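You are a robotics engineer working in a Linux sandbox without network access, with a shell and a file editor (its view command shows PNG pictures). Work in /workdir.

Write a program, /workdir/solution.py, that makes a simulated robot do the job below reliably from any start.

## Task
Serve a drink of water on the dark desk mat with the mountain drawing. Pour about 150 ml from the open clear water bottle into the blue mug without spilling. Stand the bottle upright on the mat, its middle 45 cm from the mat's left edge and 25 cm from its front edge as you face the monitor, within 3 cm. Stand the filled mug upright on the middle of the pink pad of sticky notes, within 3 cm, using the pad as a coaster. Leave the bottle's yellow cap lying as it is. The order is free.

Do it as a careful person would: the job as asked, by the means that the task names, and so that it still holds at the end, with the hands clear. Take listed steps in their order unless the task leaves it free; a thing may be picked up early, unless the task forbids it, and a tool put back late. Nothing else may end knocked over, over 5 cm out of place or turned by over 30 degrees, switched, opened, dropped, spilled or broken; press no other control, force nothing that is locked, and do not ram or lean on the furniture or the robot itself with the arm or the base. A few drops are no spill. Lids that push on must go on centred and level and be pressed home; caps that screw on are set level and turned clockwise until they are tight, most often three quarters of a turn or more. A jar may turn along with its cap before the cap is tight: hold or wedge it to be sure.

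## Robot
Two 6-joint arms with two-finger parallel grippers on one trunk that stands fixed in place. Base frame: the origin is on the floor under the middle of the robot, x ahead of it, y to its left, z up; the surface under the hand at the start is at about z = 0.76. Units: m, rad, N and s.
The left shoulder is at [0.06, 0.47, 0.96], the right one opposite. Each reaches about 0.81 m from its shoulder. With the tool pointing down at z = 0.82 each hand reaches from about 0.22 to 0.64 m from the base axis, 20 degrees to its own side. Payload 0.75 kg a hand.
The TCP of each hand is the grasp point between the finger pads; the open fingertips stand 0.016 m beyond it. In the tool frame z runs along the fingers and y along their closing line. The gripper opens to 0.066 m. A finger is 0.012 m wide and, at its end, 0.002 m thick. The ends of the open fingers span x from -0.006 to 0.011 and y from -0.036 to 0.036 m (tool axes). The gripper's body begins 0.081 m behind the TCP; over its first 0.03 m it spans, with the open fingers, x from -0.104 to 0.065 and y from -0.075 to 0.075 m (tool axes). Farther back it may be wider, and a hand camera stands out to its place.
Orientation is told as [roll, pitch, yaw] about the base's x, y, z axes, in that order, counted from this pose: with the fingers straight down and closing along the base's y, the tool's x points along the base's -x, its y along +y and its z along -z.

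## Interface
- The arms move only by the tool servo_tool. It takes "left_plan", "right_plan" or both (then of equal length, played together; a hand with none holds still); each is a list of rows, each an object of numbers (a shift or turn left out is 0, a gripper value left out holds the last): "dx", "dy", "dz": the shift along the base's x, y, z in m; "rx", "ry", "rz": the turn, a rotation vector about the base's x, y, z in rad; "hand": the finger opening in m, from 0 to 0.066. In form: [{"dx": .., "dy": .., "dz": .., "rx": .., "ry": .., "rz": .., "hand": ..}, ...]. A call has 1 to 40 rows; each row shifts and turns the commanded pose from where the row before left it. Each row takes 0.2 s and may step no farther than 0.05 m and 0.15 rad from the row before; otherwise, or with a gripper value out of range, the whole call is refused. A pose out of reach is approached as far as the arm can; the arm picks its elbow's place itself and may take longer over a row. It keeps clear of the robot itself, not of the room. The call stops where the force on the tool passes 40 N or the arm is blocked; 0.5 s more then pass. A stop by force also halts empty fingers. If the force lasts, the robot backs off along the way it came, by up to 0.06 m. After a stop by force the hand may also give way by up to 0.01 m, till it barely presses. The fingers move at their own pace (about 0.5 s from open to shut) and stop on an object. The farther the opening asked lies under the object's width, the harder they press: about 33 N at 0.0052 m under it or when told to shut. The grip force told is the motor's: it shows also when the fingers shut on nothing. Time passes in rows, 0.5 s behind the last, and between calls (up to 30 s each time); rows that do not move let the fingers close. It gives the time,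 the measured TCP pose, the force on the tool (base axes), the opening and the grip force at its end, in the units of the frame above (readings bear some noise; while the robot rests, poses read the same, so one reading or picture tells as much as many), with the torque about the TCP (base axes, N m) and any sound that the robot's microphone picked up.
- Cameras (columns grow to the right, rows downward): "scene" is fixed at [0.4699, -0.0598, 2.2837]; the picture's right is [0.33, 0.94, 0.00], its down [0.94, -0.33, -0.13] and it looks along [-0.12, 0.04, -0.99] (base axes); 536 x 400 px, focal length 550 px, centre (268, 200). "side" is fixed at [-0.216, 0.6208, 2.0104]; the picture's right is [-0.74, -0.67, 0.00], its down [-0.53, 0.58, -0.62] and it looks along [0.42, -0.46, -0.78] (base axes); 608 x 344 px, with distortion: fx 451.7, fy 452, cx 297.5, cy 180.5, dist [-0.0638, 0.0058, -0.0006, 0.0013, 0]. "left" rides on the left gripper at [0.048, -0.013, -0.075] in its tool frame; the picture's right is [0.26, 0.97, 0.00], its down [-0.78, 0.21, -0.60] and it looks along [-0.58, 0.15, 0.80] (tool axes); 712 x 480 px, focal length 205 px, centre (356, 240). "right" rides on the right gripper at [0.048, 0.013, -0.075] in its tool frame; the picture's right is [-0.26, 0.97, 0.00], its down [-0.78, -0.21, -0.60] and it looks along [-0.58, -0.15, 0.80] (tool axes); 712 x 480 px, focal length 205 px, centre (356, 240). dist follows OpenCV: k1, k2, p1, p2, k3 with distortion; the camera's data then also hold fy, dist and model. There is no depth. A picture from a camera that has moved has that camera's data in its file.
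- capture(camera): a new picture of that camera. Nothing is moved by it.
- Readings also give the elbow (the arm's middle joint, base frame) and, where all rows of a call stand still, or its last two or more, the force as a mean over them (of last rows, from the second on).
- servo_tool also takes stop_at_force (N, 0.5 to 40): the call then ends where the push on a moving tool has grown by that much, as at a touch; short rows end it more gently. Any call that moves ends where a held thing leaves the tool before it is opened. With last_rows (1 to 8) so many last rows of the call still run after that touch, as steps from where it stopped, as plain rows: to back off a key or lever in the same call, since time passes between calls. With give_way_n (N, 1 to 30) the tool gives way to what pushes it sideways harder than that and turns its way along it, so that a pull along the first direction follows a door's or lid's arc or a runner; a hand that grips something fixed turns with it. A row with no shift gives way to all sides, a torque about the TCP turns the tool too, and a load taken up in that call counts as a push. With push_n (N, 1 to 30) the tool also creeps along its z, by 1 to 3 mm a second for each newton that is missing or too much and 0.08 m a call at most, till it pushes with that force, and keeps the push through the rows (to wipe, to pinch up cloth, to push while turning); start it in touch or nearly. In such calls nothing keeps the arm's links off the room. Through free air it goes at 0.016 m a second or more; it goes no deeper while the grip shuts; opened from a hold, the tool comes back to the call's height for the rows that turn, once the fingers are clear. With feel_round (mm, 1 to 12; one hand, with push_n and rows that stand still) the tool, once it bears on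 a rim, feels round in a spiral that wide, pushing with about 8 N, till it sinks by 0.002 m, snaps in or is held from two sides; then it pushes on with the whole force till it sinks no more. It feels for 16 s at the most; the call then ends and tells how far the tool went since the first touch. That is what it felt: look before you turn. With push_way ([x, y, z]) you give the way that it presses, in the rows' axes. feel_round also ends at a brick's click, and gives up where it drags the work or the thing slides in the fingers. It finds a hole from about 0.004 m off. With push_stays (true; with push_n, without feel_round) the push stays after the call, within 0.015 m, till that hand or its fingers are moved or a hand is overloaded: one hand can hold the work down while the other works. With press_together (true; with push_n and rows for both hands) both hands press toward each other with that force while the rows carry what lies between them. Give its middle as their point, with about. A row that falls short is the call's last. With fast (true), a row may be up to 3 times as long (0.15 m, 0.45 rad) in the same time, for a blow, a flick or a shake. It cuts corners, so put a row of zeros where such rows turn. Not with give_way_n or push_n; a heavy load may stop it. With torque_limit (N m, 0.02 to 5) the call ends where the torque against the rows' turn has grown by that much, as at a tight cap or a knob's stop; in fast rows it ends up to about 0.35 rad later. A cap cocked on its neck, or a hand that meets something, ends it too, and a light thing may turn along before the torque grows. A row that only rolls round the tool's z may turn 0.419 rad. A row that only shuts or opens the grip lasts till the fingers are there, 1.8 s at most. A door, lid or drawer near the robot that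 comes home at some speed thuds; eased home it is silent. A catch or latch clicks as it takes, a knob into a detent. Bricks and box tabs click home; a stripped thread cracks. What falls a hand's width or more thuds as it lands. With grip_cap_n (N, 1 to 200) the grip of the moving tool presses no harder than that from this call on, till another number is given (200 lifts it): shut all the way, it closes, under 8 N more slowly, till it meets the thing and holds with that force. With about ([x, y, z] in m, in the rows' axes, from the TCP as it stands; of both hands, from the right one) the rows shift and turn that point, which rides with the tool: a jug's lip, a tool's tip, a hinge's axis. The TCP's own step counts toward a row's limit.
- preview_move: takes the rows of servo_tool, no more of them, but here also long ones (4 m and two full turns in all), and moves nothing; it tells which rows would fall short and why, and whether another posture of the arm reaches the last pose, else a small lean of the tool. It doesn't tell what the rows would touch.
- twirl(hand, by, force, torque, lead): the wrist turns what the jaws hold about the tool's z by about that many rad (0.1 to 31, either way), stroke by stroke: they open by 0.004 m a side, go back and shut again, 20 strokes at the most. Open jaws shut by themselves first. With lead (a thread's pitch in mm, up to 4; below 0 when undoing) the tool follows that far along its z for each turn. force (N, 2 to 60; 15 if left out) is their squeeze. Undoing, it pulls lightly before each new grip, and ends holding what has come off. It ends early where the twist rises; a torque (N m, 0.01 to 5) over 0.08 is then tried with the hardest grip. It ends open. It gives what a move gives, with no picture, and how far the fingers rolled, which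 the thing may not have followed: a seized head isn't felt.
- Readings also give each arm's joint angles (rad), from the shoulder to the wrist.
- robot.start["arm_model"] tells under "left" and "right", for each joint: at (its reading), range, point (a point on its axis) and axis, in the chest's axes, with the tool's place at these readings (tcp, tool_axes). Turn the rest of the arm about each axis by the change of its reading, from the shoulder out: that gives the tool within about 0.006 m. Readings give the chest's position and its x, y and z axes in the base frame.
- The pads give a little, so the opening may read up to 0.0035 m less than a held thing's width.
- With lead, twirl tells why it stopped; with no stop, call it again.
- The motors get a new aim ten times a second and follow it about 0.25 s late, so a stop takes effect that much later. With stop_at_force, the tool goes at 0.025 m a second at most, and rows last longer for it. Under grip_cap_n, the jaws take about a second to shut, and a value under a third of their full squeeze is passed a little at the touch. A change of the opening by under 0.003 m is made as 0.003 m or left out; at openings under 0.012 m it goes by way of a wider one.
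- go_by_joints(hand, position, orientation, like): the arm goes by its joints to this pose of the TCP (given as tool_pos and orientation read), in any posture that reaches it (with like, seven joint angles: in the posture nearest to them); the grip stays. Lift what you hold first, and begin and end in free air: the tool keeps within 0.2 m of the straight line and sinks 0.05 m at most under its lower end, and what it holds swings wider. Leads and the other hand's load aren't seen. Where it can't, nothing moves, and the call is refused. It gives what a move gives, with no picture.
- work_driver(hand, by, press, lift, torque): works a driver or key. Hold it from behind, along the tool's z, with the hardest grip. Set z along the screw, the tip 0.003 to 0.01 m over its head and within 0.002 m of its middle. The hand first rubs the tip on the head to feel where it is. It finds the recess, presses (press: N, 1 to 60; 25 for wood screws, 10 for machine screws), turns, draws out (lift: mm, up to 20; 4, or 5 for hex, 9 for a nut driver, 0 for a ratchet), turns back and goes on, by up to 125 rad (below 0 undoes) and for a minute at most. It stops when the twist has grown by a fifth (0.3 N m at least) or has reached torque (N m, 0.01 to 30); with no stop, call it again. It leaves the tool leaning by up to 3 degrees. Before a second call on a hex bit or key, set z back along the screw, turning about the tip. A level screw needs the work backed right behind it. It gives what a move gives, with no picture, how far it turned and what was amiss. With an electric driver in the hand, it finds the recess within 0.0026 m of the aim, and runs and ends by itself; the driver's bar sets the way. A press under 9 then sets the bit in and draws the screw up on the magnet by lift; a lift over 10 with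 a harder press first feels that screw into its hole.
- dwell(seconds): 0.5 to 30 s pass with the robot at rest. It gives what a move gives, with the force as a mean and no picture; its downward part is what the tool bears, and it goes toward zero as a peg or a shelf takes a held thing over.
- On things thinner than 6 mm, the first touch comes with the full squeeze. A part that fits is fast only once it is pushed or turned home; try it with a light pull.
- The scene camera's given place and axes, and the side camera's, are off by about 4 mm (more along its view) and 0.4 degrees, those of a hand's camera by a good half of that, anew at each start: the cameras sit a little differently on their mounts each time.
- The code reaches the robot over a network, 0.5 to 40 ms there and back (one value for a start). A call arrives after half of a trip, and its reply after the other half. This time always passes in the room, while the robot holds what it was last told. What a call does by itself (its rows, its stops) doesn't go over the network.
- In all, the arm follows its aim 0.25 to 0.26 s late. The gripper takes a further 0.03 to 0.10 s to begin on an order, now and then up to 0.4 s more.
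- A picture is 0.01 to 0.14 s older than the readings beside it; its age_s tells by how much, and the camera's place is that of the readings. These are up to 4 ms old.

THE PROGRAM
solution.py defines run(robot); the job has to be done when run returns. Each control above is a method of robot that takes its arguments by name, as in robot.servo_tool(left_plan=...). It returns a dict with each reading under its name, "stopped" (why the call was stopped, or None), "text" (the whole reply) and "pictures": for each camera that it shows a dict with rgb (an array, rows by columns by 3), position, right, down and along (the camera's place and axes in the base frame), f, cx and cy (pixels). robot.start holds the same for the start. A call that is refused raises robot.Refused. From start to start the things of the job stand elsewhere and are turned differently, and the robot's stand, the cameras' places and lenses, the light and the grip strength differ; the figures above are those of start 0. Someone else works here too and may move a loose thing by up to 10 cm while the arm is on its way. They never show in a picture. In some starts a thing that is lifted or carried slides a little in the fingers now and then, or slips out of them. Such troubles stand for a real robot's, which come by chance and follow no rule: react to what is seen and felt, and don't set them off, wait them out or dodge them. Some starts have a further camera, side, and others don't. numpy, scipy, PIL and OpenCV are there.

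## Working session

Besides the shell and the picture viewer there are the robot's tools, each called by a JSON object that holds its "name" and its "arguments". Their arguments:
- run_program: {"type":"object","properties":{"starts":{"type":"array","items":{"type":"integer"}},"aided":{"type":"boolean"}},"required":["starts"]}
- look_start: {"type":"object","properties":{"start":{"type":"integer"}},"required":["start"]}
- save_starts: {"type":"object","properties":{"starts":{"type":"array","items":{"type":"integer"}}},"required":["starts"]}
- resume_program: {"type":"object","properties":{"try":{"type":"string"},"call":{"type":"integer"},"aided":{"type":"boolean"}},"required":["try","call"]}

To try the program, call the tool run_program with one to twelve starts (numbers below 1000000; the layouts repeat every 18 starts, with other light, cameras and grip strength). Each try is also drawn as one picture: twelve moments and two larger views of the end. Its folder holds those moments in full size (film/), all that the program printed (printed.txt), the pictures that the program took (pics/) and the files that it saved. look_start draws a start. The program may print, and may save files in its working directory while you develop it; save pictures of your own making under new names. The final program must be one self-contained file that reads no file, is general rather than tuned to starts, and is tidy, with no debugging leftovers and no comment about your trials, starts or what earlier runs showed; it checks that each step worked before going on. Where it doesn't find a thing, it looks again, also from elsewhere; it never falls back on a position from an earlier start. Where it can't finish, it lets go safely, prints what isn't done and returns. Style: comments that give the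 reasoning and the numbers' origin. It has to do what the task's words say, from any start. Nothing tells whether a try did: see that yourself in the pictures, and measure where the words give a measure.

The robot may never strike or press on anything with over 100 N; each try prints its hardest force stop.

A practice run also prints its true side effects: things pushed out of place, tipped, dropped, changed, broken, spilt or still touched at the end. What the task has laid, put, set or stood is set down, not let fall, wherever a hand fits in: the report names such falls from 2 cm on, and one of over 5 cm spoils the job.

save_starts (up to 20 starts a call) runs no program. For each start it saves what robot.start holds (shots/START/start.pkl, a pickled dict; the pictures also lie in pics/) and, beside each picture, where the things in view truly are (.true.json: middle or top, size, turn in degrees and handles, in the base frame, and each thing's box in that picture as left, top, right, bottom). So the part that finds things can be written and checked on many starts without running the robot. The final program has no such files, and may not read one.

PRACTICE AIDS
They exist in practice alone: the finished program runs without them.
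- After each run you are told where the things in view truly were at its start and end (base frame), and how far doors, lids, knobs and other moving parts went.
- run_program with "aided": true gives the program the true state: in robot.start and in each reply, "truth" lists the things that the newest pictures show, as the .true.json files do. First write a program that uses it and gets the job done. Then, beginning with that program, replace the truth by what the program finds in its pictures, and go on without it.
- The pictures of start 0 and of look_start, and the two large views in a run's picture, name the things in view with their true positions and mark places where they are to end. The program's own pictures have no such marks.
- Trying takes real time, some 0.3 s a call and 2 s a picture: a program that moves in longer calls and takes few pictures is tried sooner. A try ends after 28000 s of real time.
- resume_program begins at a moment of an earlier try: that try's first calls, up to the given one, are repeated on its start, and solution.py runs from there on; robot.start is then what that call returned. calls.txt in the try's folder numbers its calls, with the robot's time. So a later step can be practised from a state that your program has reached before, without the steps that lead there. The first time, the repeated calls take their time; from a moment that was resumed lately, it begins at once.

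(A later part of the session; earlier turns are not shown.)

```bash
cd /workdir; cat src/p2_plan.py
```

```text
# ---------------------------------------------------------------------------------------------
# The arms' geometry, as robot.start["arm_model"] tells it. A stance is a pose written as
# (x, y, z, azimuth, pitch, roll): the fingers point along the azimuth, down by the pitch, and
# the hand is rolled to the left about that level line. All functions take stacks of them.
# ---------------------------------------------------------------------------------------------
SHOULDER = {"left": np.array([0.06, 0.47, 0.96]), "right": np.array([0.06, -0.47, 0.96])}
UPPER_ARM, FOREARM, WRIST_TO_TCP = np.hypot(0.3, 0.06), 0.3, 0.1997
TOOL_DOWN = np.diag([-1.0, 1.0, -1.0])                       # tool axes at orientation zero
TOOL_AHEAD = np.array([[0, 0, 1.0], [0, 1, 0], [-1, 0, 0]])  # and with the fingers along x
WIDE_OPEN = 0.066

# The wrist bends down for grips from above and up for grips from the side. Straight, it would
# have to spin round, so the two postures are changed between only at the resting place.
BENT_DOWN, BENT_UP = 1, -1


def about(axis, angle):
    """Rotation matrices about the base's x (0), y (1) or z (2)."""
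    angle = np.asarray(angle, float)
    matrix, i, j = np.zeros(angle.shape + (3, 3)), (axis + 1) % 3, (axis + 2) % 3
    matrix[..., axis, axis] = 1
    matrix[..., i, i] = matrix[..., j, j] = np.cos(angle)
    matrix[..., j, i], matrix[..., i, j] = np.sin(angle), -np.sin(angle)
    return matrix


def stance_of(pos, azimuth, pitch, roll=0.0):
    x, y, z = np.moveaxis(np.asarray(pos), -1, 0)
    return np.stack(np.broadcast_arrays(x, y, z, azimuth, pitch, roll), -1)


def pose_of(stance):
    azimuth, pitch, roll = np.moveaxis(stance[..., 3:], -1, 0)
    return stance[..., :3], about(2, azimuth) @ about(0, -roll) @ about(1, pitch) @ TOOL_AHEAD


def shifted(stance, shift):
    shift = np.asarray(shift)
    return stance + np.concatenate([shift, np.zeros_like(shift)], -1)


def joints_of(hand, wrist, pos, axes):
    """Waist, rise of the upper arm, bend of the elbow, and the wrist's roll, bend and roll."""
    reach = pos - WRIST_TO_TCP * axes[..., 2] - SHOULDER[hand]
    length = np.linalg.norm(reach, axis=-1)
    corner = lambda near, far: np.arccos(np.clip(
        (near ** 2 + length ** 2 - far ** 2) / (2 * near * length), -1, 1))
    rise = np.arcsin(reach[..., 2] / length) + corner(UPPER_ARM, FOREARM)
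    bend = corner(UPPER_ARM, FOREARM) + corner(FOREARM, UPPER_ARM)
    rest = about(1, rise - bend) @ about(2, -bearing(reach)) @ axes @ TOOL_AHEAD.T
    return np.stack([bearing(reach), rise, bend,
                     np.arctan2(wrist * rest[..., 1, 0], -wrist * rest[..., 2, 0]),
                     wrist * np.arccos(np.clip(rest[..., 0, 0], -1, 1)),
                     np.arctan2(wrist * rest[..., 0, 1], wrist * rest[..., 0, 2])], -1)


def elbow_of(hand, joints):
    upper_arm = about(2, joints[..., 0]) @ about(1, -joints[..., 1])
    return SHOULDER[hand] + UPPER_ARM * upper_arm[..., 0]


def pose_from_joints(hand, joints):
    waist, rise, bend, first_roll, wrist_bend, last_roll = np.moveaxis(joints, -1, 0)
    forearm = about(2, waist) @ about(1, bend - rise)
    axes = forearm @ about(0, first_roll) @ about(1, wrist_bend) @ about(0, last_roll) @ TOOL_AHEAD
    return elbow_of(hand, joints) + FOREARM * forearm[..., 0] + WRIST_TO_TCP * axes[..., 2], axes


def joint_margin(joints):
    """Radians left to the nearest end of a joint's range. A nearly straight elbow or wrist
    counts as an end, since small moves of the tool swing these joints widely there."""
    low = np.array([-3.05, 0.16, 0.45, -3.05, -1.83, -3.05])
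    high = np.array([3.05, 3.18, 2.90, 3.05, 2.20, 3.05])
    to_ends = np.minimum(joints - low, high - joints).min(-1)
    return np.minimum(to_ends, np.abs(joints[..., 4]) - 0.15)


def hand_balls(opening):
    """Balls (x, y, z, radius) in the tool frame that cover the fingers, the rail they run on,
    the cameras on both sides and the wrist."""
    finger = np.array([(0.003, 0.002, 0.010, 0.008), (0.002, 0.008, -0.010, 0.014),
                       (0.0, 0.013, -0.035, 0.021), (0.0, 0.008, -0.058, 0.027)])
    rail = [(x, y, -0.083, 0.017) for x in (-0.025, 0.025) for y in (0.02, 0.06)]
    half = np.vstack([finger + [0, opening / 2, 0, 0], rail, (-0.085, 0.007, -0.106, 0.023)])
    middle = [(0.046, 0, -0.085, 0.022), (-0.08, 0, -0.12, 0.028), (0, 0, -0.125, 0.045),
              (0, 0, -0.165, 0.038), (0, 0, -WRIST_TO_TCP, 0.038)]
    return np.vstack([half, half * [1, -1, 1, 1], middle])


def placed_balls(balls, pos, axes):
    centres = pos[..., None, :] + balls[:, :3] @ np.swapaxes(axes, -1, -2)
    return np.concatenate([centres, np.broadcast_to(balls[:, 3:], centres.shape[:-1] + (1,))], -1)


def arm_balls(hand, joints, opening):
    """The hand's balls and the forearm's, in the base frame."""
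    balls = placed_balls(hand_balls(opening), *pose_from_joints(hand, joints))
    elbow = np.concatenate([elbow_of(hand, joints), np.full(joints.shape[:-1] + (1,), 0.045)], -1)
    share = np.array([0.15, 0.3, 0.5, 0.75])[:, None]
    forearm = balls[..., -1:, :] * (1 - share) + elbow[..., None, :] * share
    return np.concatenate([balls, forearm], -2)


def gap_between(balls, others):
    """The least gap between each stack of balls and one list of others."""
    a, b = balls[..., :3], others[:, :3]
    squares = np.sum(a * a, -1)[..., None] + np.sum(b * b, -1) - 2 * a @ b.T
    return (np.sqrt(np.abs(squares)) - balls[..., 3:] - others[:, 3]).min((-1, -2))


# ---------------------------------------------------------------------------------------------
# Grips, and the room that the desk leaves for them
# ---------------------------------------------------------------------------------------------
MUG_OPENING = 0.030  # leaves 13 mm on both sides of the mug's wall
CARRY_HEIGHT = 0.03  # clears the cap and the pad, and a thing that slips has not far to fall
PLACED = 0.02  # of the task's 3 cm; the rest is for the error of measuring it
PARTS = {"mug": ("mug", "handle"), "bottle": ("bottle",)}
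NEEDED, AMPLE = 0.012, 0.035  # least room for a move that the camera has checked; plenty of room


def stands_on(foot, place):
    return foot is not None and place is not None and level_distance(foot, place) < PLACED


def apart(place, neighbour, wanted, most):
    """The place, moved by no more than most so as to have the wanted distance from a neighbour."""
    lack = wanted - level_distance(place, neighbour)
    return place + np.clip(lack, 0, most) * heading(bearing(place - neighbour))


@dataclass
class Grip:
    """How a thing sits in a hand: its foot and its axis in the tool frame."""
    name: str
    foot: np.ndarray
    axis: np.ndarray
    doubtful: bool = False  # the last look did not find the thing where the fingers can have it

    @classmethod
    def seen(cls, name, thing, pose):
        return cls(name, pose[1].T @ (thing[0] - pose[0]), pose[1].T @ thing[1])

    @classmethod
    def planned(cls, name, foot, pitch):
        """For a hand at the origin and azimuth zero, with the thing upright on this foot."""
        return cls.seen(name, (np.array(foot), UP), pose_of(stance_of(np.zeros(3), 0.0, pitch)))

    @property
    def balls(self):
        profile = {"bottle": [(0.02, 0.033), (0.055, 0.033), (0.09, 0.033), (0.125, 0.033),
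                              (0.15, 0.030), (0.175, 0.021), (0.2, 0.016)],
                   "mug": [(0.025, 0.043), (0.07, 0.043)]}[self.name]
        return np.array([(*(self.foot + up * self.axis), radius) for up, radius in profile])

    @property
    def height(self):
        """How far up the thing the fingers have it."""
        return -self.foot @ self.axis

    @property
    def loose(self):
        """Whether it has slid so far that it had better be taken anew: the mug hangs by its very
        rim, or the bottle sits so that the hand would crowd the mug in pouring."""
        if self.name == "mug":
            return self.doubtful or self.height > MUG_H
        swung = self.axis @ BOTTLE_GRIP.axis < np.cos(deg(12))
        return self.doubtful or swung or self.height > GRIP_HEIGHT + 0.022

    def thing(self, pose):
        return pose[0] + pose[1] @ self.foot, pose[1] @ self.axis

    def stance(self, foot, azimuth, tilt=0.0):
        """The stance that has the thing's foot here, upright or tilted to the left."""
        x, y, z = TOOL_AHEAD @ self.axis
        pitch = np.arctan2(-x, z)
        if self.name == "bottle":  # making up for more swing would straighten the wrist
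            pitch = np.clip(pitch, 0, deg(28))
        angles = stance_of(np.zeros(3), azimuth, pitch, tilt - np.arcsin(y))
        return shifted(angles, foot - pose_of(angles)[1] @ self.foot)


# The bottle is held at its label, above its weight, with its axis just inside the pads; the
# 15 degrees keep the wrist off the robot's platform. The mug's wall is pinched 17 mm under the
# rim, with the mug to either side. Leaning the hand gives more reach, but the flat fingers then
# lie across the wall's curve, so each pitch comes with a cost, in m of room.
GRIP_HEIGHT = 0.09
BOTTLE_GRIP = Grip.planned("bottle", (-0.005, 0.0008, -GRIP_HEIGHT), deg(15))
OFF_BOTTLE = 0.07  # this far up from the grip, and then back, the fingers are clear of it
MUG_GRIPS = [(Grip.planned("mug", (0, side * (MUG_R + MUG_BORE) / 2, -0.078), deg(pitch)), cost)
             for pitch, cost in ((90, 0.0), (76, 0.007), (62, 0.015), (50, 0.04))
             for side in (1, -1)]


@dataclass
class Desk:
    """Where everything stands: foot points in the map, and the bearing of the mug's handle."""
    middle: np.ndarray
    goal: np.ndarray
    pad: np.ndarray = None
    cap: np.ndarray = None
    bottle: np.ndarray = None
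    mug: np.ndarray = None
    handle: float = 0.0
    squeeze: float = 0.0  # how much of the NEEDED room is given up, where there is no other way

    def footing(self, place):
        """The point on the mat or on the pad where a mug at this place stands."""
        on_pad = self.pad is not None and level_distance(place, self.pad) < PAD_HALF
        return np.r_[place[:2], MAT_Z + PAD_H * on_pad]

    # The mug and the bottle need 87 mm from axis to axis, and the bottle lands up to 15 mm off
    # its aim. Where the pad lies that near to the goal, each gives way by part of its 3 cm.
    @property
    def bottle_aim(self):
        return apart(self.goal, self.pad, 0.11, 0.008)

    @property
    def mug_aim(self):
        on_pad = self.footing(self.pad)
        return apart(on_pad, self.bottle, 0.097, 0.012 * stands_on(self.bottle, self.goal))

    def handle_post(self, mug, handle):
        return mug + (HANDLE_OUT - 0.018) * heading(handle)

    def gap(self, balls, skip=()):
        """The least gap between each stack of balls and the things not named in skip."""
        posts = [("mug", self.mug, MUG_R, MUG_H), ("pad", self.pad, 1.3 * PAD_HALF, PAD_H),
                 ("handle", self.handle_post(self.mug, self.handle), 0.018, 0.088),
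                 ("bottle", self.bottle, BOTTLE_R, 0.165), ("bottle", self.bottle, 0.018, BOTTLE_H),
                 ("cap", self.cap, CAP_R, CAP_H), ("mat", self.middle, 9.0, 0.0)]
        # The furniture is fixed to the mat's place: the shelf with all that is on it, the
        # monitor, and the charger on the mat's far right. Last comes the robot's own platform.
        x, y, _ = self.middle
        boxes = [((x + 0.165, -9, 0), (9, 9, 1.01)),
                 ((x + 0.25, -9, 0), (9, 9, 9)),
                 ((x + 0.105, y - 0.415, 0), (9, y - 0.205, 0.815)),
                 ((-9, -0.62, 0), (0.18, 0.62, 0.833))]
        centres, z = balls[..., :3], balls[..., 2]
        beyond = [np.stack([level_distance(centres, foot) - radius, z - foot[2] - height], -1)
                  for name, foot, radius, height in posts if name not in skip and foot is not None]
        beyond += [np.maximum(np.array(low) - centres, centres - high) for low, high in boxes]
        distances = [np.linalg.norm(np.maximum(part, 0), axis=-1) + np.minimum(part.max(-1), 0)
                     for part in beyond]
        return (np.min(distances, 0) - balls[..., 3]).min(-1) + self.squeeze

    def room(self, hand, wrist, stances, opening, grip=None, skip=(), others=None):
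        """The least gap of the arm and what it holds at each stance. A tenth of the joints'
        margin counts as a gap too, so that NEEDED also covers the readings' error of 6 degrees."""
        pos, axes = pose_of(stances)
        joints = joints_of(hand, wrist, pos, axes)
        balls = arm_balls(hand, joints, opening)
        if grip is not None:
            skip += PARTS[grip.name]
        gaps = [joint_margin(joints) / 10, self.gap(balls, skip)]
        if grip is not None:
            load = placed_balls(grip.balls, pos, axes)
            gaps.append(self.gap(load, skip + ("mat", "pad")))
            balls = np.concatenate([balls, load], -2)
        if others is not None:
            gaps.append(gap_between(balls, others))
        return np.min(gaps, 0)

    def free_spots(self, name, near):
        """Places on the bare mat for this thing, with 3 cm to spare all round and clear of the
        bottle's goal; the nearest come first."""
        spots = grid(self.middle - [0.02, 0, 0], (0.12, 0.36), MAT_Z, 0.04).reshape(-1, 3)
        spots = np.vstack([np.clip(near, spots[0], spots[-1]), spots])
        spots = spots[np.argsort(level_distance(spots, near))]
        balls = np.c_[spots, np.full(len(spots), MUG_R)][:, None]
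        gaps = self.gap(balls, PARTS[name] + ("mat",))
        return spots[(gaps > 0.03) & (level_distance(spots, self.goal) > 0.11)]


# ---------------------------------------------------------------------------------------------
# Plans. Each tries a fan of azimuths and takes the one with the most room, up to AMPLE; small
# costs, counted in m of room, then decide among equals. None means that there is no way.
# ---------------------------------------------------------------------------------------------
def best_of(room, cost):
    """The index and merit of the best choice, or None if none has the room that is needed."""
    merit = np.where(room >= NEEDED, np.minimum(room, AMPLE) - cost, -np.inf)
    index = np.unravel_index(merit.argmax(), merit.shape)
    return (index, merit[index]) if np.isfinite(merit[index]) else None


def fan(hand, place, widest, step):
    """Azimuths around the line from the shoulder to this place, and how far off it they are."""
    off = deg(np.arange(-widest, widest + 1, step))
    return bearing(place - SHOULDER[hand]) + off, np.abs(off)


def standing_room(desk, grip, foot):
    """The room for the thing itself, just above this foot. Where it stands already, it fits."""
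    if level_distance(foot, getattr(desk, grip.name)) < 0.001:
        return AMPLE
    body = placed_balls(grip.balls, *pose_of(grip.stance(foot + CARRY_HEIGHT * UP, 0.0)))
    return desk.gap(body, PARTS[grip.name] + ("mat", "pad", "cap"))


def bottle_approach(grip, foot, azimuth, back):
    """The stance this far short of the grip. Beyond 7 cm it rises, for a better view of the mat."""
    back = np.asarray(back)[..., None]
    rise = 0.7 * np.maximum(back - 0.07, 0)
    return shifted(grip.stance(foot, azimuth), rise * UP - back * heading(azimuth))


def plan_bottle_azimuth(desk, foot, grip=BOTTLE_GRIP):
    """From where the right hand can reach in to, and back out from, the bottle standing here."""
    azimuths, off = fan("right", foot, 70, 5)
    way_in = bottle_approach(grip, foot, azimuths[:, None], [0, 0.035, 0.07, 0.105, 0.14])
    way_out = bottle_approach(grip, foot + OFF_BOTTLE * UP, azimuths[:, None], [0, OFF_BOTTLE])
    stances = np.concatenate([way_in, way_out], 1)
    room = desk.room("right", BENT_UP, stances, WIDE_OPEN, skip=("bottle",)).min(1)
    best = best_of(np.minimum(room, standing_room(desk, grip, foot)), 0.005 * off)
    return best and azimuths[best[0]]


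def bottle_can_go(desk):
    """Whether the bottle can be both taken where it is and stood on its place."""
    places = desk.bottle, desk.bottle_aim
    return all(plan_bottle_azimuth(desk, foot) is not None for foot in places)


# The way of the bottle's lip as it tilts: degrees, distance short of the mug's axis, height over
# the mug's foot. It is the lowest way that keeps the hand and the bottle 15 mm off the mug and
# 25 mm off the mat, and from 55 degrees on, before a full bottle runs, it is over the opening.
LIP_WAY = np.array([(0, 0.135, 0.240), (20, 0.095, 0.235), (40, 0.048, 0.205), (55, 0.018, 0.170),
                    (62, 0.013, 0.150), (68, 0.012, 0.135), (76, 0.012, 0.126), (84, 0.012, 0.121),
                    (92, 0.011, 0.117), (110, 0.010, 0.117)])
CLEAR_TILT, FIRST_TILT, LAST_TILT = deg(45), deg(58), deg(102)


def pouring_stance(grip, mug, azimuth, tilt):
    short, height = (np.interp(tilt, deg(LIP_WAY[:, 0]), LIP_WAY[:, k])[..., None] for k in (1, 2))
    left, sin, cos = heading(azimuth + np.pi / 2), np.sin(tilt)[..., None], np.cos(tilt)[..., None]
    lip = mug + height * UP - short * left
    foot = lip - BOTTLE_H * (cos * UP + sin * left) - MOUTH_R * (cos * left - sin * UP)
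    return grip.stance(foot, azimuth, tilt)


def pouring_way(desk, grip, azimuth, tilts, mouth_error):
    """Stances for the grip as it truly is. They make up for the mouth's error, and are raised
    as far as the hand needs: a bottle that has slid has its lip nearer to the hand. The error
    may be the hand's or the bottle's, so the hand is reckoned both with it and without."""
    error = mouth_error * np.minimum(tilts / FIRST_TILT, 1)[:, None]
    stances = pouring_stance(grip, desk.mug - error, azimuth, tilts)
    stances = shifted(stances, np.arange(0, 0.041, 0.002)[:, None, None] * UP)
    gaps = np.min([desk.gap(placed_balls(hand_balls(0.06), *pose_of(hand)), ("bottle",))
                   for hand in (stances, shifted(stances, error))], 0)
    return stances[np.argmax(gaps >= np.minimum(gaps.max(0), NEEDED), 0), np.arange(len(tilts))]


def watching_stance(mug, side, distance):
    """The left hand with its camera on this side of the mug, 50 degrees above the rim: it sees
    the far wall down to the floor, and the bottle's mouth between the fingers."""
    camera = mug + MUG_H * UP + distance * (np.cos(deg(50)) * heading(side) + np.sin(deg(50)) * UP)
    angles = stance_of(np.zeros(3), side - np.pi, deg(60))
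    return shifted(angles, camera - pose_of(angles)[1] @ [0.048, -0.013, -0.075])


def plan_pour(desk):
    """The right hand's azimuth, the left hand's stance, and their merit."""
    if not bottle_can_go(desk):
        return None
    azimuths, off = fan("right", desk.mug, 70, 5)
    tilts = np.linspace(0, LAST_TILT, 12)
    stances = pouring_stance(BOTTLE_GRIP, desk.mug, azimuths[:, None], tilts)
    room = desk.room("right", BENT_UP, stances, 0.06, BOTTLE_GRIP, skip=("mug", "cap")).min(1)
    # The straighter the elbow, the more force the joints' friction reads as: 20 N at a bend of
    # 1.5 rad, but over 30 N at 0.9 rad, which is too near the 40 N that stop a move.
    bend = joints_of("right", BENT_UP, *pose_of(stances))[..., 2].min(1)
    cost = 0.005 * off + 0.1 * np.maximum(1.35 - bend, 0)
    while (pour := best_of(room, cost)) is not None:
        way = pose_of(stances[pour[0]])
        swept = np.concatenate([arm_balls("right", joints_of("right", BENT_UP, *way), 0.06),
                                placed_balls(BOTTLE_GRIP.balls, *way)], 1).reshape(-1, 4)
        aside, distance = deg(np.arange(-60, 26, 5)), np.array([0.18, 0.20, 0.22])[:, None]
        # The left hand faces the bottle's mouth, best from 25 degrees aside and from nearby.
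        sides = azimuths[pour[0]] + np.pi / 2 + aside
        watches = watching_stance(desk.mug, sides, distance[..., None])
        watch = best_of(desk.room("left", BENT_DOWN, watches, WIDE_OPEN, others=swept),
                        0.004 * np.abs(aside + deg(25)) + 0.3 * (distance - 0.18))
        if watch is not None:
            return azimuths[pour[0]], watches[watch[0]], min(pour[1], watch[1])
        room[pour[0]] = 0
    return None


def mug_room(desk, hand, grip, foot):
    """Azimuths at which this hand could hold the mug standing here, and the room at each."""
    azimuths, off = fan(hand, foot, 150, 15)
    stances = grip.stance(foot + np.array([0, 0.09])[:, None] * UP, azimuths[:, None])
    room = desk.room(hand, BENT_DOWN, stances, MUG_OPENING, skip=("mug", "handle")).min(1)
    return azimuths, off, np.minimum(room, standing_room(desk, grip, foot))


def handle_room(desk, foot, handles):
    balls = np.concatenate([desk.handle_post(foot + 0.055 * UP, handles),
                            np.full(handles.shape + (1,), 0.02)], -1)
    return desk.gap(balls[..., None, :], ("mug", "handle"))


@dataclass
class Carry:
    hand: str
    grip: Grip
    taking: float   # the azimuths at which the mug is taken
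    setting: float  # and set down
    target: np.ndarray
    handle: float   # as it will point at the target
    merit: float


def plan_carry(desk, target):
    """The best hand, grip and azimuth for taking the mug to the target."""
    plans = []
    for hand in SHOULDER:
        for grip, cost in MUG_GRIPS:
            taking, taking_off, taking_room = mug_room(desk, hand, grip, desk.mug)
            setting, setting_off, setting_room = mug_room(desk, hand, grip, target)
            # The outer finger must pass the handle by.
            from_handle = wrap(bearing(grip.stance(np.zeros(3), taking)) - desk.handle)
            taking_room[np.abs(from_handle) < deg(55)] = 0
            twist = setting - taking[:, None]
            room = np.minimum(np.minimum(taking_room[:, None], setting_room),
                              handle_room(desk, target, desk.handle + twist))
            off = taking_off[:, None] + setting_off
            best = best_of(room, cost + 0.004 * np.abs(twist) + 0.002 * off)
            if best is not None:
                (i, j), merit = best
                handle = desk.handle + twist[i, j]
                plans.append(Carry(hand, grip, taking[i], setting[j], target, handle, merit))
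    return max(plans, key=lambda plan: plan.merit, default=None)


def plan_mug_to_pad(desk):
    """The carry to the pad or, where neither hand reaches both places, to a spot between."""
    direct = plan_carry(desk, desk.mug_aim)
    if direct is not None:
        return direct
    best, best_merit = None, -np.inf
    for spot in relay_spots(desk):
        first = plan_carry(desk, spot)
        second = first and plan_carry(replace(desk, mug=spot, handle=first.handle), desk.mug_aim)
        if second and min(first.merit, second.merit) > best_merit:
            best, best_merit = first, min(first.merit, second.merit)
    return best


def relay_spots(desk):
    """Free spots, from the one nearest to where both hands work well outward."""
    return desk.free_spots("mug", (0.33, 0.03, MAT_Z))[:16]


def plan_before_pour(desk):
    """The carry that should come before the pour, or None to pour where the mug stands. Filling
    it on the pad is best, as no water is carried then. Next comes filling it where it is, and
    last at a spot between, which takes two carries."""
    def merit_at(mug, handle):
        then = replace(desk, mug=mug, handle=handle)
        pour = plan_pour(then)
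        if pour is None:
            return -np.inf
        if stands_on(mug, desk.pad):
            return pour[2]
        then.bottle = desk.bottle_aim
        onward = plan_carry(then, then.mug_aim)
        return min(pour[2], onward.merit if onward else -0.05) - 0.006

    best, best_merit = None, merit_at(desk.mug, desk.handle)
    targets = [(desk.mug_aim, 0.0)] + [(spot, 0.008) for spot in relay_spots(desk)]
    for target, cost in targets:
        if cost and best_merit > 0.008:
            break
        carry = None if stands_on(desk.mug, target) else plan_carry(desk, target)
        merit = min(carry.merit, merit_at(target, carry.handle)) - cost if carry else -np.inf
        if merit > best_merit:
            best, best_merit = carry, merit
    return best


def plan_route(room_at, start, end, spread):
    """Stances along a short way from start to end that keeps AMPLE room where it can, bent at
    two places by about spread; None if it is tighter than NEEDED and than its own ends."""
    if room_at(end) < 0:
        return None
    share = np.linspace(0, 3, 31)
    blend = np.maximum(1 - np.abs(share[:, None] - np.arange(4)), 0)
    straight = start + (end - start) * np.linspace(0, 1, 4)[:, None]

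    def ways(bends):
        return blend @ (straight + np.pad(bends.reshape(-1, 2, 6), ((0, 0), (1, 1), (0, 0))))

    def score(bends):
        # A step with no room at all costs eleven times its length; the worst place counts extra.
        stances = ways(bends)
        steps = np.linalg.norm(np.diff(stances, axis=1) * [1, 1, 1, 0.1, 0.1, 0.1], axis=-1)
        lack = (np.maximum(AMPLE - room_at(stances), 0) / AMPLE) ** 2
        return -np.sum(steps * (1 + 5 * (lack[:, 1:] + lack[:, :-1])), 1) - 2 * lack.max(1)

    way = ways(np.zeros(12))[0]
    for scale in (1, 2):
        room = room_at(way)
        if room.min() >= min(AMPLE if scale == 1 else NEEDED, room[0], room[-1]) - 0.002:
            return way
        way = ways(climb(score, np.zeros(12), np.tile(spread, 2) * scale + 1e-6, 7, 100)[0])[0]
    room = room_at(way)
    return way if room.min() >= min(NEEDED, room[0], room[-1]) - 0.002 else None
```

```bash
cd /workdir; sed -n 1,330p src/p1_vision.py
```

```text
"""Serve a drink of water on the desk mat.

The right hand takes the bottle from the side and pours by rolling its wrist, while the left
hand's camera watches the bottle's mouth and the water level. The mug is too wide for the
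jaws, so it is carried by its wall, one finger inside.

The arms' readings are degrees and millimetres off. All places are therefore reckoned in a
map, the overhead picture of the mat, and a hand finds its true pose by matching its own
picture of the mat's drawing against that map.

Units are m and rad. A pose is a pair (TCP position, matrix whose columns are the tool axes).
"""
import copy
from contextlib import suppress
from dataclasses import dataclass, replace
from operator import itemgetter

import cv2
import numpy as np
from scipy.optimize import least_squares
from scipy.spatial.transform import Rotation, Slerp

# ---------------------------------------------------------------------------------------------
# The things. Sizes were measured in calibrated pictures; heights count from a thing's foot.
# ---------------------------------------------------------------------------------------------
MAT_Z = 0.763                        # the desk at 0.76, plus 3 mm of mat
MAT_HALF = np.array([0.199, 0.449])  # half depth, half width
PAD_HALF, PAD_H = 0.038, 0.010
CAP_R, CAP_H = 0.016, 0.013
MUG_R, MUG_H = 0.039, 0.095
MUG_BORE, MUG_FLOOR = 0.0345, 0.007  # inner radius, height of the inner floor
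HANDLE_OUT = 0.077                   # from the mug's axis to the outside of its handle
BOTTLE_R, BOTTLE_H = 0.032, 0.213
LABEL_LOW, LABEL_TOP = 0.0625, 0.1105  # the label, up to the green stripe along its top
LABEL_Z = 0.087
RING_R, RING_Z = 0.0148, 0.2005      # the yellow ring that the cap left on the neck
MOUTH_R = 0.012

# What the task asks for.
DRINK_ML = 150.0
BOTTLE_FROM_LEFT, BOTTLE_FROM_FRONT = 0.45, 0.25

UP = np.array([0.0, 0.0, 1.0])
deg = np.radians


def heading(angle):
    """Level unit vector(s) at this angle from the base's x."""
    angle = np.asarray(angle, float)
    return np.stack([np.cos(angle), np.sin(angle), np.zeros_like(angle)], -1)


def bearing(vector):
    return np.arctan2(vector[..., 1], vector[..., 0])


def wrap(angle):
    return (angle + np.pi) % (2 * np.pi) - np.pi


def level_distance(a, b):
    return np.linalg.norm((np.asarray(a) - b)[..., :2], axis=-1)


def unit(vector):
    return vector / np.linalg.norm(vector, axis=-1, keepdims=True)


def turn(rotvec):
    return Rotation.from_rotvec(rotvec).as_matrix()


def turn_between(old, new):
    return Rotation.from_matrix(new @ old.T).as_rotvec()


def grid(centre, half, z, cell):
    """Points on a level rectangle; the first index runs along x, the second along y."""
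    half = np.broadcast_to(half, 2)
    x, y = (c + np.arange(-h, h + cell / 2, cell) for c, h in zip(centre[:2], half))
    return np.stack(np.broadcast_arrays(x[:, None], y[None, :], z), -1)


def climb(score, start, spread, rounds=14, count=240):
    """Maximise score(rows of parameters) by the cross-entropy method, which needs no smooth
    slope and so suits scores read off pictures. Returns the best parameters and their score."""
    rng = np.random.default_rng(0)
    best = mean = np.asarray(start, float)
    cov = np.diag(np.square(spread))
    for _ in range(rounds):
        tries = np.vstack([best, rng.multivariate_normal(mean, cov, count, method="cholesky")])
        scores = score(tries)
        top = tries[np.argsort(-scores)[:count // 10]]
        best, mean, cov = top[0], top.mean(0), 0.3 * cov + 0.7 * np.cov(top.T)
    return best, float(scores.max())


# ---------------------------------------------------------------------------------------------
# Pictures
# ---------------------------------------------------------------------------------------------
class View:
    """A picture with its camera's pose, and the colour cues drawn from it."""

    def __init__(self, picture, gains=1.0):
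        self.pos = np.array(picture["position"], float)
        axes = np.array([picture["right"], picture["down"], picture["along"]], float).T
        self.axes = Rotation.from_matrix(axes).as_matrix()
        self.f = float(picture["f"])
        self.centre = np.array([picture["cx"], picture["cy"]]) - 0.5  # in pixel indices
        self.rgb = np.asarray(picture["rgb"] * gains, np.float32)
        r, g, b = cv2.split(cv2.GaussianBlur(self.rgb, (0, 0), 0.6))
        # Cues are ratios, so that brightness drops out; the added 20 tames the grain in dark
        # parts. Each ramp runs from what the mat or the wood may show under a colour cast
        # up to what the thing itself shows.
        ramp = lambda value, low, high: np.clip((value - low) / (high - low), 0, 1)
        self.blue = ramp((b - (r + g) / 2) / (b + 20), 0.30, 0.42)
        self.pink = ramp((np.minimum(r, b) - g) / (g + 20), 0.04, 0.12)
        self.green = ramp((g - np.maximum(r, b)) / (g + 20), 0.0, 0.20)
        self.yellow = ramp((np.minimum(r, g) - b) / (r + 20), -0.05, 0.50)
        self.warm = np.clip((r - b) / (r + b + 20) / 0.25, -1, 1)  # wood +, mat -
        self.red = np.log(r + 20)  # in red, white stands out against both the mat and the mug
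        self.tones = np.log(cv2.merge([r, g, b]) + 10)

    def placed(self, pos, axes):
        other = copy.copy(self)
        other.pos, other.axes = pos, axes
        return other

    def moved(self, shift, rotation):
        return self.placed(self.pos + shift, rotation @ self.axes)

    def without_cap(self, cap):
        """Blind to the yellow of the cap lying here, which looks like a ring when half hidden."""
        other = copy.copy(self)
        pixels = np.mgrid[:self.rgb.shape[1], :self.rgb.shape[0]].T
        off_cap = level_distance(self.on_level(pixels, MAT_Z + CAP_H), cap) > CAP_R + 0.008
        other.yellow = self.yellow * off_cap
        return other

    def project(self, points):
        local = (points - self.pos) @ self.axes
        return local[..., :2] / np.maximum(local[..., 2:], 1e-4) * self.f + self.centre

    def on_level(self, pixels, z):
        """Where the rays through these pixels come down to height z."""
        flat = (pixels - self.centre) / self.f
        rays = np.concatenate([flat, np.ones_like(flat[..., :1])], -1) @ self.axes.T
        return self.pos + rays * (z - self.pos[2]) / np.minimum(rays[..., 2:], -1e-3)

    def sees(self, points, border=2):
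        pixels = self.project(points)
        size = np.array(self.rgb.shape[1::-1]) - 1
        return np.all((pixels > border) & (pixels < size - border), -1)

    def read(self, image, points):
        """The image's values where these points show; the border's value beyond it."""
        pixels = np.clip(self.project(points), -10, 5000).astype(np.float32)
        values = cv2.remap(image, pixels.reshape(len(points), -1, 2), None, cv2.INTER_LINEAR,
                           borderMode=cv2.BORDER_REPLICATE)
        return values.reshape(points.shape[:-1] + image.shape[2:])

    def excess(self, cue):
        """A measure for rows of points: how much more of the cue shows at on than at off."""
        return lambda on, off: self.read(cue, on).mean(1) - self.read(cue, off).mean(1)

    def contrast(self, on, off):
        """A measure for edges against any background: how unlike in colour the pairs of points
        are. The root makes many weak steps count for more than a few strong ones."""
        steps = self.read(self.tones, on) - self.read(self.tones, off)
        return np.sqrt(np.linalg.norm(steps, axis=-1)).mean(1)


def outline(half, inset, count):
    """Points along a rectangle's four sides, this far inside, short of the corners."""
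    hx, hy = np.broadcast_to(half, 2)
    run, zero = np.linspace(-0.9, 0.9, count), np.zeros(count)
    sides = [(run * hx, zero + s * (hy - inset)) for s in (1, -1)]
    sides += [(zero + s * (hx - inset), run * hy) for s in (1, -1)]
    return np.vstack([np.stack([x, y, zero], -1) for x, y in sides])


def laid_out(points, tries, z):
    """Flat points shifted and turned by each row (x, y, yaw) of tries."""
    x, y, yaw = tries.T[:, :, None]
    return np.stack(np.broadcast_arrays(x + points[:, 0] * np.cos(yaw) - points[:, 1] * np.sin(yaw),
                                        y + points[:, 0] * np.sin(yaw) + points[:, 1] * np.cos(yaw),
                                        z), -1)


def find_mat(view):
    """Find the rectangle of the mat's size that is dark blue inside and has wood along its
    edges; edges that are hidden just do not count. The mat's known size also tells the camera's
    true height. Returns the mat's middle and yaw and the error of that height, or None."""
    cell = 0.004
    points = grid((0.4, 0.0), (0.5, 1.0), MAT_Z, cell)
    warm = view.read(view.warm, points) * view.sees(points)
    size = lambda grow: tuple(int(n) | 1 for n in (2 * (MAT_HALF + grow) / cell)[::-1])
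    total = lambda grow: cv2.boxFilter(warm, -1, size(grow), normalize=False,
                                       borderType=cv2.BORDER_CONSTANT)
    rough = total(0.012) - 2 * total(0.0) + 0.9 * total(-0.012)
    start = points[np.unravel_index(rough.argmax(), rough.shape)]

    def score(tries):
        z = MAT_Z - tries[:, 3:]  # a higher camera sees what a lower mat would show
        inner, outer = (laid_out(outline(MAT_HALF, inset, 60), tries[:, :3], z)
                        for inset in (0.002, -0.002))
        step = view.read(view.red, outer) - view.read(view.red, inner)
        woody = view.read(view.warm, outer) > view.read(view.warm, inner) + 0.3
        return np.mean(step * woody * view.sees(outer), 1) - 0.005 * (tries[:, 3] / 0.02) ** 2

    best, quality = climb(score, (*start[:2], 0, 0), (0.008, 0.008, 0.015, 0.015), 20, 400)
    return (np.array([best[0], best[1], MAT_Z]), best[2], best[3]) if quality > 0.15 else None


def white_balance(view, middle):
    """Gains for red, green and blue that undo the camera's cast, which can halve the yellow of
    the bottle's thin ring. The brightest 4 % of the mat are the bluish white of its drawing."""
    rgb = view.read(view.rgb, grid(middle, MAT_HALF - 0.01, MAT_Z, 0.003)).reshape(-1, 3)
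    white = np.median(rgb[rgb.min(1) >= np.percentile(rgb.min(1), 96)], 0)
    return np.array([0.94, 1.01, 1.05]) * white.mean() / white


class MatMap:
    """The overhead picture of the mat, laid flat, against which hand pictures are matched."""
    CELL = 0.002  # about one overhead pixel
    HALF = 12     # patches are 5 cm wide, which takes in a tree or two waves

    def __init__(self, view, middle):
        self.points = grid(middle, MAT_HALF, MAT_Z, self.CELL)
        self.image = self.flatten(view)
        seen, n = view.sees(self.points), self.HALF
        rows, columns = (range(n, size - n, 10) for size in self.image.shape)
        self.patches = [(i, j) for i in rows for j in columns
                        if seen[i - n:i + n + 1, j - n:j + n + 1].all()
                        and self.image[i - n:i + n + 1, j - n:j + n + 1].std() > 10]

    def flatten(self, view):
        return cv2.GaussianBlur(view.read(view.rgb, self.points)[..., 1], (0, 0), 0.8)

    def correlate(self, view, reach):
        """Middles of the patches in view, and how well each fits when slid up to reach cells."""
        flat = np.pad(self.flatten(view), reach, mode="edge")
        n, middles, fits = self.HALF, [], []
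        for i, j in self.patches:
            ray = self.points[i, j] - view.pos
            smear = ray @ ray / abs(ray[2]) / view.f  # a pixel's length on the mat
            if smear < 0.012 and view.sees(self.points[i, j], 6):
                middles.append(self.points[i, j])
                fits.append(cv2.matchTemplate(
                    flat[i - n:i + n + 1 + 2 * reach, j - n:j + n + 1 + 2 * reach],
                    self.image[i - n:i + n + 1, j - n:j + n + 1], cv2.TM_CCOEFF_NORMED))
        return np.array(middles), np.nan_to_num(np.array(fits))

    def rough_turn(self, view, span):
        """The turn of the camera, within span degrees, that makes the most patches fit. All
        patches vote together because the waves and trees look alike one by one."""
        reach = 36
        middles, fits = self.correlate(view, reach)
        if len(middles) == 0:
            return np.zeros(3)
        fits = np.array([cv2.dilate(np.clip(fit, 0, 1) ** 3, np.ones((5, 5))) for fit in fits])
        steps = deg(np.arange(-span, span + 1.0))
        turns = np.stack(np.meshgrid(steps, steps, steps), -1).reshape(-1, 3)
        rays = (middles - view.pos) @ turn(turns)
        landed = view.pos + rays * (MAT_Z - view.pos[2]) / np.minimum(rays[..., 2:], -1e-3)
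        slid = np.clip(np.round((landed - middles)[..., :2] / self.CELL) + reach, 0, 2 * reach)
        slid = slid.astype(int)
        return turns[fits[np.arange(len(middles)), slid[..., 0], slid[..., 1]].sum(1).argmax()]

    def matches(self, view, reach):
        """Map points, the pixels where they show, and 2 x 2 weights from the sharpness of each
        match: a patch with one straight line says nothing about sliding along it."""
        points, found, weights = [], [], []
        for middle, fit in zip(*self.correlate(view, reach)):
            i, j = np.unravel_index(fit.argmax(), fit.shape)
            if fit[i, j] < 0.75 or not (0 < i < 2 * reach and 0 < j < 2 * reach):
                continue
            n = fit[i - 1:i + 2, j - 1:j + 2].astype(float)
            slope = np.array([n[2, 1] - n[0, 1], n[1, 2] - n[1, 0]]) / 2
            mixed = (n[2, 2] + n[0, 0] - n[0, 2] - n[2, 0]) / 4
            bend = -np.array([[n[2, 1] + n[0, 1] - 2 * n[1, 1], mixed],
                              [mixed, n[1, 2] + n[1, 0] - 2 * n[1, 1]]])
            sharp, ways = np.linalg.eigh(bend)
            sharp = np.maximum(sharp, 1e-3)
            slide = np.array([i, j]) - reach + np.clip(ways @ (ways.T @ slope / sharp), -1, 1)
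            points.append(middle)
            found.append(middle + np.r_[slide * self.CELL, 0])
            weights.append((ways * np.sqrt(sharp / 0.1)).T)
        return np.array(points), view.project(np.reshape(found, (-1, 3))), np.array(weights)

    def locate(self, view, span):
        """The view with its camera's true pose, or None if too little of the drawing shows."""
        change = np.r_[0, 0, 0, self.rough_turn(view, span)]
        for reach in (8, 5, 3, 3):
            points, pixels, weights = self.matches(view.moved(change[:3], turn(change[3:])), reach)
            if len(points) < 20:
                return None

            def misfit(x):
                # Matches are good to 0.7 mm; the last terms keep a poor view from running off.
                off = (view.moved(x[:3], turn(x[3:])).on_level(pixels, MAT_Z) - points)[:, :2]
                return np.r_[np.einsum("nij,nj->ni", weights, off).ravel() / 0.0007,
                             x[:3] / 0.02, x[3:] / 0.1]

            result = least_squares(misfit, change, loss="cauchy", x_scale=0.01)
            change = result.x
        agreeing = np.sum(np.linalg.norm(result.fun[:-6].reshape(-1, 2), axis=1) < 2)
        return view.moved(change[:3], turn(change[3:])) if agreeing >= 20 else None


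# ---------------------------------------------------------------------------------------------
# Finding the things. Each finder searches a rectangle (centre, half sizes) in any view and
# returns a foot point with a quality, for the caller to judge.
# ---------------------------------------------------------------------------------------------
CELL = 0.002


def ring_mean(image, inner, outer):
    """At each cell of a flat image, its mean between these radii around that cell."""
    n = int(outer / CELL) + 1
    radius = np.hypot(*np.mgrid[-n:n + 1, -n:n + 1]) * CELL
    kernel = np.clip(np.minimum(radius - inner, outer - radius) / CELL + 0.5, 0, 1)
    return cv2.filter2D(image, -1, (kernel / kernel.sum()).astype(np.float32),
                        borderType=cv2.BORDER_REPLICATE)


def flat_cue(view, cue, centre, half, height):
    """A cue laid flat at this height over the mat, 6 cm beyond the rectangle all round."""
    points = grid(centre, np.asarray(half) + 0.06, MAT_Z + height, CELL)
    return view.read(cue, points) * view.sees(points).astype(np.float32)
```

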